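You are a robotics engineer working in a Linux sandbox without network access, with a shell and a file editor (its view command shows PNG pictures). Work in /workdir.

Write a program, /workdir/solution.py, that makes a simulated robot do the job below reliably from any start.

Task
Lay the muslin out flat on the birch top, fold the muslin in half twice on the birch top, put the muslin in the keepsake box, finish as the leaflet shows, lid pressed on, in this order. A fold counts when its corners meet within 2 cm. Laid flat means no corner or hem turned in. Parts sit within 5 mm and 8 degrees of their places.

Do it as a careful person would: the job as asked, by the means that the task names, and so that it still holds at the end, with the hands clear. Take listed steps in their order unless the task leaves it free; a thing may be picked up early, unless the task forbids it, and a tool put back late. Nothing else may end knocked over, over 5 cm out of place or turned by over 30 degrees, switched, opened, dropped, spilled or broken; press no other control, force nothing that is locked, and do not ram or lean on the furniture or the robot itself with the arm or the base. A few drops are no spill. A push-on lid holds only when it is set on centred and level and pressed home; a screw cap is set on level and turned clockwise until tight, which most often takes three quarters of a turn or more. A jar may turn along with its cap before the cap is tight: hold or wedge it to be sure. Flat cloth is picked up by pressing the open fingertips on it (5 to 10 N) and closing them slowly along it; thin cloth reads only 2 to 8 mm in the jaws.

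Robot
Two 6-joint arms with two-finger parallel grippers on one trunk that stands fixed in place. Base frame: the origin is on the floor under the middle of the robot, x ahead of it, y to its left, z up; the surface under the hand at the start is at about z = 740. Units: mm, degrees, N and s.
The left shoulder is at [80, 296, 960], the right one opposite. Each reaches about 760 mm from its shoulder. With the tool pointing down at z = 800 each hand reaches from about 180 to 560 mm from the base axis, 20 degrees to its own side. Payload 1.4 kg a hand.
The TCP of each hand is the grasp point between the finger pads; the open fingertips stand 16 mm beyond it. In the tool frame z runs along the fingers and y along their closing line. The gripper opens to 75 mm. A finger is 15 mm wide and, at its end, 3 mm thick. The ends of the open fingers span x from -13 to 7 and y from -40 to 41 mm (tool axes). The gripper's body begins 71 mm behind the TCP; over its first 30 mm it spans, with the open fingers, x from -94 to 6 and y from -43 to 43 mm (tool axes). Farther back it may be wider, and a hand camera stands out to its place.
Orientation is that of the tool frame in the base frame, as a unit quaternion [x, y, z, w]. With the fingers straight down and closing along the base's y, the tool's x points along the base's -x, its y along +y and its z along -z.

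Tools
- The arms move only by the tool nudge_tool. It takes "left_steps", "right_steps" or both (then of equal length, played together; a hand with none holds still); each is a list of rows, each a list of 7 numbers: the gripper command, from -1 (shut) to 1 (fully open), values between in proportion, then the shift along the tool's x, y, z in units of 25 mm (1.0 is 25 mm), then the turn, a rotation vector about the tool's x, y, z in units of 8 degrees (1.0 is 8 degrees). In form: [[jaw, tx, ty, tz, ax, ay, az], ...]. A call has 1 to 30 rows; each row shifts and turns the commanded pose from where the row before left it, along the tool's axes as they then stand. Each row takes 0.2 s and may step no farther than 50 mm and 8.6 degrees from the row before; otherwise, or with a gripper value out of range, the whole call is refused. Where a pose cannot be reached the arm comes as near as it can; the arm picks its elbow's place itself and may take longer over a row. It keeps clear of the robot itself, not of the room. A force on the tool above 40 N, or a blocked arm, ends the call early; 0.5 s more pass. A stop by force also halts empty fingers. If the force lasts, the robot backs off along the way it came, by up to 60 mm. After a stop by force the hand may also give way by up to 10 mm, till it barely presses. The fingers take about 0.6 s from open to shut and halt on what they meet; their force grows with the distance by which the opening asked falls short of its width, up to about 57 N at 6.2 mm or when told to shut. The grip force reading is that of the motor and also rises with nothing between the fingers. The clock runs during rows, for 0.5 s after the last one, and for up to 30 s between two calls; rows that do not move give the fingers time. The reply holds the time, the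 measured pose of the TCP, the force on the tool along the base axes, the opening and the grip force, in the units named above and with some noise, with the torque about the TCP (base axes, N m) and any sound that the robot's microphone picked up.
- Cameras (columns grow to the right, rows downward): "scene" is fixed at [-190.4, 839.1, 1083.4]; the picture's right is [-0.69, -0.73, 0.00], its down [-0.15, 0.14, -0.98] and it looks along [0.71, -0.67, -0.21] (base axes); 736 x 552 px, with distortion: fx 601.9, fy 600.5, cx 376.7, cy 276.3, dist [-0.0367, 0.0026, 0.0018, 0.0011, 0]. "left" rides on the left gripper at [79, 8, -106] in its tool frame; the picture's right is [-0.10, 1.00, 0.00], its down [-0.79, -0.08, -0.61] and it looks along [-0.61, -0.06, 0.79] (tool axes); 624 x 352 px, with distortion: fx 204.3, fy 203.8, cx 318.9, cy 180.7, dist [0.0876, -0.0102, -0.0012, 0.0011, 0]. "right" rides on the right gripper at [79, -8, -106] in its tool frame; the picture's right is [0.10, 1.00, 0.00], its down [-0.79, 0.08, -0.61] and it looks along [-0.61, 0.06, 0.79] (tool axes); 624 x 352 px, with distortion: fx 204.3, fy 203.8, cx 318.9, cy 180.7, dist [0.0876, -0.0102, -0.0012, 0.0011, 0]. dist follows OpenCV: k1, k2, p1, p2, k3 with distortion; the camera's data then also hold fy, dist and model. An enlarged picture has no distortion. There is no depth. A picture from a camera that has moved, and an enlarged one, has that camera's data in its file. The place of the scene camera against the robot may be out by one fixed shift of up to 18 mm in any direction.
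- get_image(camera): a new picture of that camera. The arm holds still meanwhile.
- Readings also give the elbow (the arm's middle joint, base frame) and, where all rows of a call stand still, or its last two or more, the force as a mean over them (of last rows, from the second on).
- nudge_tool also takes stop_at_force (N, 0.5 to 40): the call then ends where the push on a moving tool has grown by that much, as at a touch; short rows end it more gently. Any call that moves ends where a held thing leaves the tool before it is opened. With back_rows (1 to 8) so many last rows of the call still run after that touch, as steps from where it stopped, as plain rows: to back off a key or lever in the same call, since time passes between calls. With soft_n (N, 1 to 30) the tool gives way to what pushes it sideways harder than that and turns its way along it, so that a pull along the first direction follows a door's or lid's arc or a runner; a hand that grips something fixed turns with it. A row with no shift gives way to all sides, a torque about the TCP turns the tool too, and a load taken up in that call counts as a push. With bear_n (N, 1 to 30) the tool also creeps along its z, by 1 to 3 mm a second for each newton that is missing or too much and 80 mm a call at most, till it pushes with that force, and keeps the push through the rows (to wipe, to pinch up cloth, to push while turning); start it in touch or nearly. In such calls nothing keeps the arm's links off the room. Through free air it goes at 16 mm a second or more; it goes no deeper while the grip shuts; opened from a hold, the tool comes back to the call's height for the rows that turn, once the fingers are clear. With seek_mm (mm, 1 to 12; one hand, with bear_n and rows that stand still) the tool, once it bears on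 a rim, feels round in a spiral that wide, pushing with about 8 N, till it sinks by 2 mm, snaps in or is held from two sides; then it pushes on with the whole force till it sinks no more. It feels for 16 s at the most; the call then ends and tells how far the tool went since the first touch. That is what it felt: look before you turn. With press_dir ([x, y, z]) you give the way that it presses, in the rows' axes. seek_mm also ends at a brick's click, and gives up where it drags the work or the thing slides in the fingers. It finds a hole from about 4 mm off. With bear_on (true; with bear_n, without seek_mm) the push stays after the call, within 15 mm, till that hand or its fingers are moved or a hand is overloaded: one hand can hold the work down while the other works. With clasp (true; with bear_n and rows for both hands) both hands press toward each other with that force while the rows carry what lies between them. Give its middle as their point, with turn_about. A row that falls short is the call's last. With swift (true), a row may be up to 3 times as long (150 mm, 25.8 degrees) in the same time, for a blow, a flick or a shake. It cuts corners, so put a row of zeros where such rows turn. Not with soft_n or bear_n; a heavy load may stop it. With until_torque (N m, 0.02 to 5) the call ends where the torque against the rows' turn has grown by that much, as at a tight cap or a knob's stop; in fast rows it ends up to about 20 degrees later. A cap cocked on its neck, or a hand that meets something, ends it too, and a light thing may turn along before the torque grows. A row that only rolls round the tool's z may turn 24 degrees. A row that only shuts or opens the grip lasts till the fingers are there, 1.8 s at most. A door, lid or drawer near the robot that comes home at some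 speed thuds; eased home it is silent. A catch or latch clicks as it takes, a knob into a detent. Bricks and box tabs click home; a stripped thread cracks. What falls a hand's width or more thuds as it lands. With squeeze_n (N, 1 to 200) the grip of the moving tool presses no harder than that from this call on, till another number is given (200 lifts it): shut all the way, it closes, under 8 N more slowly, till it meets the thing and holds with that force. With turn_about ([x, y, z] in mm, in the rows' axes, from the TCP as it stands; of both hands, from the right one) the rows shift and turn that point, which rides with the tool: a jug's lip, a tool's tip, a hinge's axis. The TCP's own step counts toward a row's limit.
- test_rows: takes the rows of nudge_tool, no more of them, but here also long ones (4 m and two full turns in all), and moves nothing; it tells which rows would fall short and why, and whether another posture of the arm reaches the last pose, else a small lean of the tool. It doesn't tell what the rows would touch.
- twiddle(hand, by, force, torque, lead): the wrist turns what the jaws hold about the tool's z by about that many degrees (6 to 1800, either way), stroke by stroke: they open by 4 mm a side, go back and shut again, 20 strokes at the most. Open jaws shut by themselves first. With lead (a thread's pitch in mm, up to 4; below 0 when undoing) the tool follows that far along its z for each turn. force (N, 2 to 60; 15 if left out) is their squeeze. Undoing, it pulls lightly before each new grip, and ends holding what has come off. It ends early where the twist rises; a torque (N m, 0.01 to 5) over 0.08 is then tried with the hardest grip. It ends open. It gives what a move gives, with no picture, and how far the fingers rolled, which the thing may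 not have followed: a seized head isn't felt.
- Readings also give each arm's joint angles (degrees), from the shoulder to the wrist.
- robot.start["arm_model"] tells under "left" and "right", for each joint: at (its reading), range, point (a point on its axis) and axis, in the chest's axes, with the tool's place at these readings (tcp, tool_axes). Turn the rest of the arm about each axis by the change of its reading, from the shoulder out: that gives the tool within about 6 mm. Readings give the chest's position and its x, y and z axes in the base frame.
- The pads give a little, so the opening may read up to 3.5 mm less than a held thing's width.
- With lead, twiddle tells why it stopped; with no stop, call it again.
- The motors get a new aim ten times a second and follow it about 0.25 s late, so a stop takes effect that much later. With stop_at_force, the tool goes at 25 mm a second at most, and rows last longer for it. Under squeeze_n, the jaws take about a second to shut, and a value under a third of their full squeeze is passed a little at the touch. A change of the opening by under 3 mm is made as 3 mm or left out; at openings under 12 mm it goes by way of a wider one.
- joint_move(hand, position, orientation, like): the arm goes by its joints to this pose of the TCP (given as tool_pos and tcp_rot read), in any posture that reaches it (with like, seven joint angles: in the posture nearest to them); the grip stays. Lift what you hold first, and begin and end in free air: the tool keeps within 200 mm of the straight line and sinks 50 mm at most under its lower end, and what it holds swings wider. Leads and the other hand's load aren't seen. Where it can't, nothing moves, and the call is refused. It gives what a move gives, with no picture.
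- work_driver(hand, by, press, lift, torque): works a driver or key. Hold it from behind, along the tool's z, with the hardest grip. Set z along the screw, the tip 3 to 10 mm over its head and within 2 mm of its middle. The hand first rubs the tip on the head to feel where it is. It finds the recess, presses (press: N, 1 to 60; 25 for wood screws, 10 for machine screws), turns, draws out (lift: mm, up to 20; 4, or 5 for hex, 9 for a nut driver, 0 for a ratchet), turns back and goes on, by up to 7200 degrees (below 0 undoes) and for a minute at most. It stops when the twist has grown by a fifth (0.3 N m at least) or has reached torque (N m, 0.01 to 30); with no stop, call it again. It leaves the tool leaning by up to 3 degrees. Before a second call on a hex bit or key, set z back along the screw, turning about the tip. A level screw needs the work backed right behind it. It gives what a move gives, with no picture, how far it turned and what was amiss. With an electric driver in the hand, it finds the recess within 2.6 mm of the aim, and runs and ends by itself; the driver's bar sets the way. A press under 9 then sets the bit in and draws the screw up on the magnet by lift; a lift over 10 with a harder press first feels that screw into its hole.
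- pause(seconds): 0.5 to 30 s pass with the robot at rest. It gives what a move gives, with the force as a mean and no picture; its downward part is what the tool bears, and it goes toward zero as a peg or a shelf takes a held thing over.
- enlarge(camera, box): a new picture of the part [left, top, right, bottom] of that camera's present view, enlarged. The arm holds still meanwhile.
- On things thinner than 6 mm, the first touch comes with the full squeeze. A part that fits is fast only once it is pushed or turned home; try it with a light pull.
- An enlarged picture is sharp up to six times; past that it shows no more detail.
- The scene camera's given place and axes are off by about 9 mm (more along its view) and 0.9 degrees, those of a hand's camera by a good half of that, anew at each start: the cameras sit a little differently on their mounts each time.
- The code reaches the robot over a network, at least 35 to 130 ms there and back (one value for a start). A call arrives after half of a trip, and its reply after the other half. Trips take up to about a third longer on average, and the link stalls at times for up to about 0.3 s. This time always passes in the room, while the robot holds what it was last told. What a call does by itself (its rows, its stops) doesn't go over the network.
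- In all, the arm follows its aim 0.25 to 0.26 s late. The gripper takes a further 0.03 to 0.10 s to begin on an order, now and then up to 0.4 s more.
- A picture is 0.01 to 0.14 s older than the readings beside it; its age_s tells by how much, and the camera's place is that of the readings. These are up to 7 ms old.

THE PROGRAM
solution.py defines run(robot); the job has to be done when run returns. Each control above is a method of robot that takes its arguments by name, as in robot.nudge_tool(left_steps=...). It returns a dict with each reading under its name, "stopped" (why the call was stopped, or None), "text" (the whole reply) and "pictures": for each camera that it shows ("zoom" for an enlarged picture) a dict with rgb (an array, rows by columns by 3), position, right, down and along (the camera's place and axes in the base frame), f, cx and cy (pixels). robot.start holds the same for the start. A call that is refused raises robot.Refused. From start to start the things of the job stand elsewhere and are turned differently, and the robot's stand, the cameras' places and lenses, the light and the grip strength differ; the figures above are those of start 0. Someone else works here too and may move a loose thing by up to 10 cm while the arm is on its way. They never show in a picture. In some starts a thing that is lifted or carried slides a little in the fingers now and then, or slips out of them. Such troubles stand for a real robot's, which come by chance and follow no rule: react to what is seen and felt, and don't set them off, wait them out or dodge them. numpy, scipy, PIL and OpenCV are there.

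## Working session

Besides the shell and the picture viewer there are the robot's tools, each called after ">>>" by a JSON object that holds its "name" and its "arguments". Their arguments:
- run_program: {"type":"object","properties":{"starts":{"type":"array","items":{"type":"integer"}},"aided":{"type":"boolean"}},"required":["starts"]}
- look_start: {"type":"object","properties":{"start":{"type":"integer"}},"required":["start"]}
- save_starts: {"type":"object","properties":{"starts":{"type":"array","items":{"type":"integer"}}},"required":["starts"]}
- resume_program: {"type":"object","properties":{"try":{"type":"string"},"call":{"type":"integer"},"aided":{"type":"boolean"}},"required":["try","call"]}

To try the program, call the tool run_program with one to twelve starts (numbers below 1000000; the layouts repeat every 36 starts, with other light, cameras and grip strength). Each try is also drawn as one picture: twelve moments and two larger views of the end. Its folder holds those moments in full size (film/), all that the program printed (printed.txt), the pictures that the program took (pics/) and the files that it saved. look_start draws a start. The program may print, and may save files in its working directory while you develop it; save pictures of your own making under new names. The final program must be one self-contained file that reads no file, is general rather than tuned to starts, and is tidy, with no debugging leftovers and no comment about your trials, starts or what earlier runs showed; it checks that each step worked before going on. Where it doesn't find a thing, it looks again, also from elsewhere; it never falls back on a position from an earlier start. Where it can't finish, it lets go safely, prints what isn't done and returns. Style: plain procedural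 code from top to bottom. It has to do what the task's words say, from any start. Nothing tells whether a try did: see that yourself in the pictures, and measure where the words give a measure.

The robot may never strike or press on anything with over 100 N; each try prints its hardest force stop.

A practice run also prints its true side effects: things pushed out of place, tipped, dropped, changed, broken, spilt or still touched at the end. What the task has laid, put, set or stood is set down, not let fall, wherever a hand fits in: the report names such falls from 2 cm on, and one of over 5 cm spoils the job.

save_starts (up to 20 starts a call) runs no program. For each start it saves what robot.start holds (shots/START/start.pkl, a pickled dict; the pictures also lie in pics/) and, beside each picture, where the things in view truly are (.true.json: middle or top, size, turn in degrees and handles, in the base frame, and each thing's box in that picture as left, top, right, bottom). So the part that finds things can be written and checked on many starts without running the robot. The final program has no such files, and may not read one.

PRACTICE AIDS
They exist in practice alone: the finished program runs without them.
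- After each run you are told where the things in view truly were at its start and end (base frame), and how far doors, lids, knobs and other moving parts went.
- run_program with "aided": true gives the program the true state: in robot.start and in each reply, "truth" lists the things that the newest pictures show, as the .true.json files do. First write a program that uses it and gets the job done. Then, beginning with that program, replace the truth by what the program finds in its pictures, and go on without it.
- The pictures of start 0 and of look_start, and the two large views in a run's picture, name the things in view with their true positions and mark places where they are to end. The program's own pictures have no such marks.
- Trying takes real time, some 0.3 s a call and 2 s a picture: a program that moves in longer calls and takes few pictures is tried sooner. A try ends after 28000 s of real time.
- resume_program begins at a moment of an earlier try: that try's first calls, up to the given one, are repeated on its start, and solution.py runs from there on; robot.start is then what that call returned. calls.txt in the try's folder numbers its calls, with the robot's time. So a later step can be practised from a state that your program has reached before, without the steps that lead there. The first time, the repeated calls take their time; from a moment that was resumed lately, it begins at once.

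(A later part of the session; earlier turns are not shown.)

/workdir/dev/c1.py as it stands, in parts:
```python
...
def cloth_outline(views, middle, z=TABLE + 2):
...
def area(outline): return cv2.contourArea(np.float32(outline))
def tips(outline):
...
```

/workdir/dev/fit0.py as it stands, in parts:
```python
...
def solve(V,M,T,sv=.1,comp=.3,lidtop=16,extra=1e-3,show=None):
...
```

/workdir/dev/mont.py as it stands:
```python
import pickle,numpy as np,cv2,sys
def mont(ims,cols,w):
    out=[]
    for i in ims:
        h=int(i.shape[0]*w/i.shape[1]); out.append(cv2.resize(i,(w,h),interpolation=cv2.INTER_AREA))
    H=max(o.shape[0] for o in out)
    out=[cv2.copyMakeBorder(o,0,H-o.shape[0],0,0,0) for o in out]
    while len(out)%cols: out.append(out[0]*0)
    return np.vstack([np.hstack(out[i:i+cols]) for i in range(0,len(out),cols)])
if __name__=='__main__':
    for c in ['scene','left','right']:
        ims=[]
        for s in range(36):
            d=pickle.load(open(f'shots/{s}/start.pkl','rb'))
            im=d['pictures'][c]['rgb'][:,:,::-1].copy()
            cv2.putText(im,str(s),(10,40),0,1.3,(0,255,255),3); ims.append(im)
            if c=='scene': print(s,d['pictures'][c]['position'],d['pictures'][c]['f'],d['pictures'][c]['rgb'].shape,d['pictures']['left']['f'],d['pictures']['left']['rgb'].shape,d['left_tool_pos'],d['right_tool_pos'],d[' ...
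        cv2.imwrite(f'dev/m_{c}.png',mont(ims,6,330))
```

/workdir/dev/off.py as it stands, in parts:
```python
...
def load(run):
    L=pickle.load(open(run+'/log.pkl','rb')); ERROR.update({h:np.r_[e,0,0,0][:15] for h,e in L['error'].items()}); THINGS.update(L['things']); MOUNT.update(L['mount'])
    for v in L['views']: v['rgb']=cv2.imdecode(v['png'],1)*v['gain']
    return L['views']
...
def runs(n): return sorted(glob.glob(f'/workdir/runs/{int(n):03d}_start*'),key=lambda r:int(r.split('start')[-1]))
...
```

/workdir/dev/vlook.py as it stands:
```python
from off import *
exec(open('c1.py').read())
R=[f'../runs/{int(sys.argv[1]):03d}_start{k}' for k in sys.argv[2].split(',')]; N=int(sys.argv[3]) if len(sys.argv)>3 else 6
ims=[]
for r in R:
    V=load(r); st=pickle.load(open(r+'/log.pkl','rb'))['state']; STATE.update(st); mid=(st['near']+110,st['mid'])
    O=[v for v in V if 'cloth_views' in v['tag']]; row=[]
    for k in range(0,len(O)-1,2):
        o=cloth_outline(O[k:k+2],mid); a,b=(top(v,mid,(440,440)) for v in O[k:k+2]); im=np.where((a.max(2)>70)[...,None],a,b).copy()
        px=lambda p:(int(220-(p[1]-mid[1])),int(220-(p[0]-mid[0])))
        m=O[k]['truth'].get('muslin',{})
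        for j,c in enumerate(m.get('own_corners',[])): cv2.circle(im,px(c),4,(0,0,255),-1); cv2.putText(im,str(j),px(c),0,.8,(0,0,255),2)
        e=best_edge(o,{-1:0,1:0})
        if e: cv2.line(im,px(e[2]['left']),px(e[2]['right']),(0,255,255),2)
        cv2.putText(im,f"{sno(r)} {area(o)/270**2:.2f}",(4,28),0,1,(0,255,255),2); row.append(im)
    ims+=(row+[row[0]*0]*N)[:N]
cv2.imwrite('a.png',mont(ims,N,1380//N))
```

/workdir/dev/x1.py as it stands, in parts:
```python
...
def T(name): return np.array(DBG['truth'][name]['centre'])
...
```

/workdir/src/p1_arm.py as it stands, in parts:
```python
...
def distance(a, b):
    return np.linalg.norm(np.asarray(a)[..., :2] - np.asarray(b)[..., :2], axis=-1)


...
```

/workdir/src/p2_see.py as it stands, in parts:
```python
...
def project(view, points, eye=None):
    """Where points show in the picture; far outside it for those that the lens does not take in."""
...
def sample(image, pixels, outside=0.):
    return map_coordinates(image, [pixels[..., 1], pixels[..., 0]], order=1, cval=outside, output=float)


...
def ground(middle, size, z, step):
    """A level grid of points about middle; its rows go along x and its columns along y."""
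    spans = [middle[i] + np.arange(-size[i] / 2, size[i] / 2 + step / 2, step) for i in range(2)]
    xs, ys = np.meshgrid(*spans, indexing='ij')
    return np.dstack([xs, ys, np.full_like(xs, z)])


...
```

View /workdir/dev/a.png

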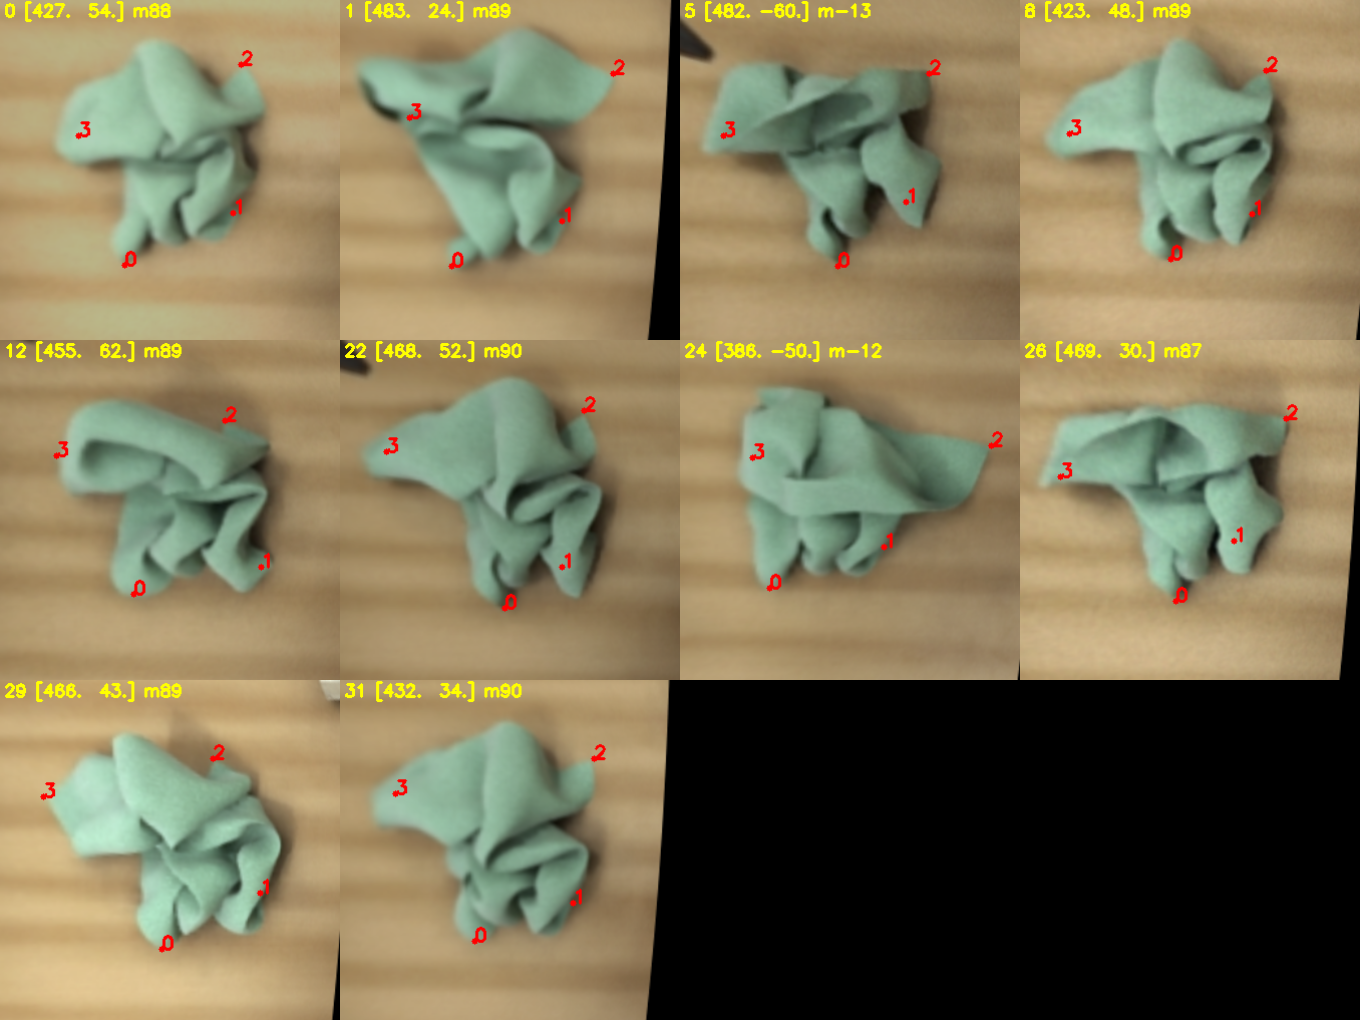

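```bash
cd /workdir; grep -h "  up \|  down " runs/016_start31/out.txt runs/016_start22/out.txt | cut -c1-120 | head -60; sed -n 60,66p runs/016_start31/calls.txt | cut -c1-400; grep -h '!!' runs/016_start*/out.txt | cut -c1-260 | awk '{$1="";$2="";print}' | sort | cut -c1-200 | head -40
```

```text
[62 t84]   down left [ 3.7 -2.1  0.3] 8.6
[64 t93]   up [(1.9, 20.1)]
[78 t118]   down right [1.1 2.3 1.6] 7.5
[80 t126]   up [(2.2, 8.8)]
[97 t148]   down right [-0.2 -0.2  0.8] 6.6
[99 t161]   up [(3.8, 11.5)]
[108 t176]   down left [-0.3  1.4  0.3] 5.9
[111 t184]   up [(1.9, 7.7)]
[131 t210]   down left [ 1.2 -0.  -0. ] 5.6
[132 t210]   down right [ 1.7  1.4 -1.4] 5.2
[135 t222]   up [(1.6, 0.0), (1.9, 5.0)]
[159 t250]   down right [ 0.2 -0.3 -0.4] 7.3
[161 t258]   up [(1.9, 56.9)]
[170 t272]   down left [ 1.7 -0.6  1.7] 7.4
[173 t280]   up [(2.2, 8.3)]
[195 t307]   down left [ 2.3 -0.7 -0.8] 7.3
[196 t307]   down right [5.2 4.  1.9] 4.9
[199 t316]   up [(1.3, 56.7), (1.6, 57.3)]
[220 t339]   down left [ 1.2 -0.  -0.5] 6.1
[221 t339]   down right [ 0.8  1.  -1.4] 5.8
[224 t352]   up [(1.9, 6.2), (2.2, 9.3)]
[244 t375]   down left [ 2.6 -0.7 -0.6] 7.4
[245 t375]   down right [3.4 1.9 0. ] 4.3
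[248 t388]   up [(2.2, 11.3), (2.6, 11.3)]
[269 t411]   down left [ 1.  -0.8 -0. ] 5.6
[270 t411]   down right [-0.5  1.7 -1.7] 5.9
[273 t420]   up [(1.6, 56.7), (1.3, 57.8)]
[61 t82]   down right [ 1.6  0.7 -2.1] 4.0
[63 t85]   up [(1.4, 49.7)]
[73 t99]   down left [ 0.7 -1.3  1.7] 4.9
[76 t107]   up [(1.8, 4.7)]
[100 t137]   down left [ 0.9 -0.4  0.6] 24.8
[100 t137]   down right [ 2.4  1.9 -2.3] 5.4
[102 t145]   up [(2.8, 5.6), (2.2, 8.7)]
[121 t168]   down left [ 2.9 -0.2  1.8] 6.9
[122 t168]   down right [ 2.4  1.4 -1.4] 3.4
[125 t187]   up [(1.1, 49.5), (1.9, 50.0)]
[147 t210]   down left [1.5 0.6 1.3] 6.9
[148 t210]   down right [ 0.5  0.9 -2.8] 5.6
[151 t219]   up [(2.3, 6.3), (2.2, 7.2)]
[171 t241]   down left [ 0.5 -0.1  1.3] 5.8
[172 t241]   down right [ 1.5  2.4 -1.5] 6.9
[175 t246]   up [(1.4, 50.0), (1.8, 49.6)]
[196 t269]   down left [ 3.2 -2.   1.9] 5.9
[197 t269]   down right [ 0.3  1.3 -3. ] 4.3
[200 t282]   up [(2.3, 7.3), (1.6, 49.6)]
[221 t305]   down left [ 2.5 -1.   1.3] 7.2
[222 t305]   down right [-0.3 -0.1 -2.6] 4.8
[225 t313]   up [(2.1, 9.7), (2.2, 8.8)]
[245 t335]   down left [1.  0.7 1.4] 7.4
[246 t335]   down right [ 1.9 -0.7 -2.7] 5.0
[249 t343]   up [(1.9, 49.6), (2.1, 10.3)]
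[270 t366]   down left [ 2.4 -0.5  1.5] 5.6
[271 t366]   down right [ 3.6  3.1 -1.8] 4.6
[274 t375]   up [(1.6, 4.5), (1.6, 49.8)]
60 82.1 s nudge_tool
61 82.9 s nudge_tool
62 84.5 s nudge_tool
63 91.5 s nudge_tool
64 92.7 s nudge_tool
65 93.9 s nudge_tool
66 96.0 s nudge_tool
  !! nudge_tool ['left hand out of reach, approached as far as the arm can: row 1 (row 1: the arm would meet the other arm; short by 10.0 mm and 1.0 degrees)'] ['_run_code', 'two_tips', 'pinch', 'home
  !! nudge_tool ['left hand out of reach, approached as far as the arm can: row 1 (row 1: the arm would meet the other arm; short by 10.0 mm and 1.0 degrees)'] ['_run_code', 'two_tips', 'pinch', 'home
  !! nudge_tool ['left hand out of reach, approached as far as the arm can: row 1 (row 1: the arm would meet the other arm; short by 17.0 mm and 2.0 degrees)'] ['_run_module_as_main', '_run_code', 'tw
  !! nudge_tool ['left hand out of reach, approached as far as the arm can: row 3 (row 3: the arm would meet the other arm; short by 16.0 mm and 1.0 degrees)'] ['_run_code', 'two_tips', 'pinch', 'let_
  !! nudge_tool ['left hand out of reach, approached as far as the arm can: row 3 (row 3: the arm would meet the other arm; short by 5.0 mm and 0.0 degrees)'] ['_run_module_as_main', '_run_code', 'two
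  !! nudge_tool ['left hand out of reach, approached as far as the arm can: row 8 (row 8: the arm would meet the other arm; short by 19.0 mm and 4.0 degrees)'] ['_run_module_as_main', '_run_code', 'tw
  !! nudge_tool ['right hand out of reach, approached as far as the arm can: row 1 (row 1: the arm would meet the other arm; short by 22.0 mm and 0.0 degrees)'] ['_run_module_as_main', '_run_code', 't
  !! nudge_tool ['right hand out of reach, approached as far as the arm can: row 4 (row 4: the arm would meet the other arm; short by 10.0 mm and 0.0 degrees)'] ['_run_module_as_main', '_run_code', 't
  !! nudge_tool ['stopped in row 3 (left hand): the held thing left the tool; the commanded pose is now the measured one'] ['_run_module_as_main', '_run_code', 'pinch', 'move_both'] ('left', array([-2
```

```bash
cd /workdir/dev; cat > t12.py <<'E'
from off import *
exec(open('c1.py').read())
D=[]
for r in runs(13)+runs(16):
    try: V=load(r); st=pickle.load(open(r+'/log.pkl','rb'))['state']; mid=(st['near']+110,st['mid'])
    except Exception as e: continue
    O=[v for v in V if 'cloth_views' in v['tag']]
    for k in range(0,len(O)-1,2):
        m=O[k]['truth'].get('muslin',{})
        if not m: continue
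        o=cloth_outline(O[k:k+2],mid); C=np.array(m['own_corners'])
        if area(o)<5000: continue
        g=ground(o.mean(0),(420,420),742,2.); ins=np.array([[cv2.pointPolygonTest(np.float32(o),(float(p[0]),float(p[1])),True) for p in row] for row in g[::1,::1]])
        L=[sample(v['rgb'][...,1],project(v,g)) for v in O[k:k+2]]
        ref=[np.percentile(l[ins>4],70) for l in L]
        for t in tips(o):
            d=distance(C,t['at']); near=(distance(g,t['at'])<40)&(ins>2.5)
            if near.sum()<10: continue
            sd=np.mean([np.std(l[near])/f for l,f in zip(L,ref)]); lo=np.min([np.percentile(l[near],5)/f for l,f in zip(L,ref)]); mean=np.mean([np.mean(l[near])/f for l,f in zip(L,ref)])
            i=np.argmin(distance(o,t['at']))
            def ang(k):
                a,b=((o[(i+s)%len(o)]-o[i])@[1,1j] for s in (k,-k)); return abs(np.angle(a/b,deg=True))
            D.append((d.min(),C[d.argmin(),2]-740,t['wide'],t['fine'],ang(30),sd,lo,mean,area(o)/270**2,np.sort(d)[1]))
D=np.array(D); np.save('tips.npy',D); print(D.shape)
np.set_printoptions(precision=3)
for lo,hi in ((0,8),(8,15),(15,30),(30,60),(60,999)):
    s=D[(D[:,0]>=lo)&(D[:,0]<hi)]; print(lo,hi,len(s)); print(np.percentile(s[:,1:9],[10,50,90],axis=0))
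E
OMP_NUM_THREADS=1 python3 t12.py
```

```text
(620, 10)
0 8 233
[[  1.     61.844  87.442  53.906   0.025   0.222   0.673   0.205]
 [  3.     94.262 112.919  89.229   0.08    0.724   0.915   0.422]
 [ 12.8   113.979 129.671 110.716   0.17    0.929   1.02    0.969]]
8 15 48
[[  1.     60.316  52.472  58.815   0.031     nan   0.613   0.188]
 [  4.     90.611 109.719  90.768   0.118     nan   0.888   0.396]
 [ 11.9   125.184 145.672 114.038   0.203     nan   0.987   0.867]]
15 30 102
[[  1.     55.986  73.037  65.739     nan     nan     nan   0.188]
 [  1.     94.101 114.512  95.12      nan     nan     nan   0.291]
 [ 12.9   118.756 141.674 121.414     nan     nan     nan   0.823]]
30 60 145
[[  1.     60.11   69.861  57.459     nan     nan     nan   0.188]
 [  3.    108.467 122.357 103.55      nan     nan     nan   0.314]
 [ 24.6   131.364 143.606 149.258     nan     nan     nan   0.492]]
60 999 92
[[  1.     49.076  66.954  40.581     nan     nan     nan   0.19 ]
 [  4.5   108.768 118.115 105.219     nan     nan     nan   0.369]
 [ 35.6   131.781 143.66  137.135     nan     nan     nan   0.498]]/workdir/dev/t12.py:19: RuntimeWarning: divide by zero encountered in scalar divide
  sd=np.mean([np.std(l[near])/f for l,f in zip(L,ref)]); lo=np.min([np.percentile(l[near],5)/f for l,f in zip(L,ref)]); mean=np.mean([np.mean(l[near])/f for l,f in zip(L,ref)])
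/workdir/dev/t12.py:19: RuntimeWarning: invalid value encountered in scalar divide
  sd=np.mean([np.std(l[near])/f for l,f in zip(L,ref)]); lo=np.min([np.percentile(l[near],5)/f for l,f in zip(L,ref)]); mean=np.mean([np.mean(l[near])/f for l,f in zip(L,ref)])
```

```bash
cd /workdir/dev; cat > t13.py <<'E'
import numpy as np
np.set_printoptions(precision=2,suppress=True)
D=np.load('tips.npy'); D=D[~np.isnan(D).any(1)]; y=(D[:,0]<13)*1.
F={'wide':np.maximum(D[:,2]-95,0)/20,'acute':np.maximum(85-D[:,2],0)/20,'fine':np.maximum(D[:,3]-115,0)/20,'a30':abs(D[:,4]-90)/20,'sd':D[:,5]*10,'lo':D[:,6]*3,'mean':D[:,7]*5,'area':D[:,8]*3}
def fit(keys,sel):
    A=np.c_[np.ones(len(y)),np.array([F[k] for k in keys]).T][sel]; t=y[sel]; w=np.zeros(A.shape[1])
    for _ in range(30):
        p=1/(1+np.exp(-A@w)); w+=np.linalg.solve((A.T*(p*(1-p)))@A+np.eye(len(w))*.1,A.T@(t-p)-.1*w)
    s=A@w; auc=np.mean(s[t>0][:,None]>s[t==0][None]); print(keys,w,'auc %.2f'%auc,len(t),t.mean().round(2))
for sel in (D[:,8]<.28,(D[:,8]>=.28)&(D[:,8]<.7),D[:,8]>=.7):
    fit(['wide','acute','fine','a30'],sel); fit(['wide','acute','fine','a30','sd','lo','mean'],sel); fit(['wide','fine','sd'],sel)
E
python3 t13.py
```

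```text
['wide', 'acute', 'fine', 'a30'] [ 0.72 -1.28  0.   -0.87 -0.56] auc 0.80 193 0.36
['wide', 'acute', 'fine', 'a30', 'sd', 'lo', 'mean'] [nan nan nan nan nan nan nan nan] auc 0.00 193 0.36
['wide', 'fine', 'sd'] [nan nan nan nan] auc 0.00 193 0.36
['wide', 'acute', 'fine', 'a30'] [ 0.78 -0.84 -0.27  0.12 -0.32] auc 0.66 313 0.47
['wide', 'acute', 'fine', 'a30', 'sd', 'lo', 'mean'] [nan nan nan nan nan nan nan nan] auc 0.00 313 0.47
['wide', 'fine', 'sd'] [nan nan nan nan] auc 0.00 313 0.47
['wide', 'acute', 'fine', 'a30'] [ 1.23  0.47 -0.71 -1.6  -0.4 ] auc 0.63 87 0.67
['wide', 'acute', 'fine', 'a30', 'sd', 'lo', 'mean'] [-1.66  0.06 -1.06 -2.54  0.35 -1.65 -0.85  1.51] auc 0.83 87 0.67
['wide', 'fine', 'sd'] [ 2.86  0.4  -2.35 -1.55] auc 0.79 87 0.67/workdir/dev/t13.py:8: RuntimeWarning: invalid value encountered in matmul
  p=1/(1+np.exp(-A@w)); w+=np.linalg.solve((A.T*(p*(1-p)))@A+np.eye(len(w))*.1,A.T@(t-p)-.1*w)
```

```bash
cd /workdir/dev; sed -i 's/D=D\[~np.isnan(D).any(1)\]/D=D[np.isfinite(D).all(1)\&(D[:,5]<1)]/' t13.py; python3 t13.py; OMP_NUM_THREADS=1 python3 vlook.py 16 0,8,12,26,29,5,24,1 8
```

```text
['wide', 'acute', 'fine', 'a30'] [ 0.76 -1.26  0.02 -0.91 -0.57] auc 0.80 191 0.36
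['wide', 'acute', 'fine', 'a30', 'sd', 'lo', 'mean'] [-0.99 -1.4   0.46 -1.02 -0.48 -0.15  1.62 -0.11] auc 0.86 191 0.36
['wide', 'fine', 'sd'] [ 1.26 -1.58 -0.67 -0.76] auc 0.79 191 0.36
['wide', 'acute', 'fine', 'a30'] [ 0.8  -0.86 -0.29  0.12 -0.32] auc 0.67 312 0.47
['wide', 'acute', 'fine', 'a30', 'sd', 'lo', 'mean'] [-3.   -1.47  0.14 -0.08  0.25  0.28  1.47  0.2 ] auc 0.83 312 0.47
['wide', 'fine', 'sd'] [ 1.17 -0.96  0.22 -0.93] auc 0.70 312 0.47
['wide', 'acute', 'fine', 'a30'] [ 1.23  0.47 -0.71 -1.6  -0.4 ] auc 0.63 87 0.67
['wide', 'acute', 'fine', 'a30', 'sd', 'lo', 'mean'] [-1.66  0.06 -1.06 -2.54  0.35 -1.65 -0.85  1.51] auc 0.83 87 0.67
['wide', 'fine', 'sd'] [ 2.86  0.4  -2.35 -1.55] auc 0.79 87 0.67
```

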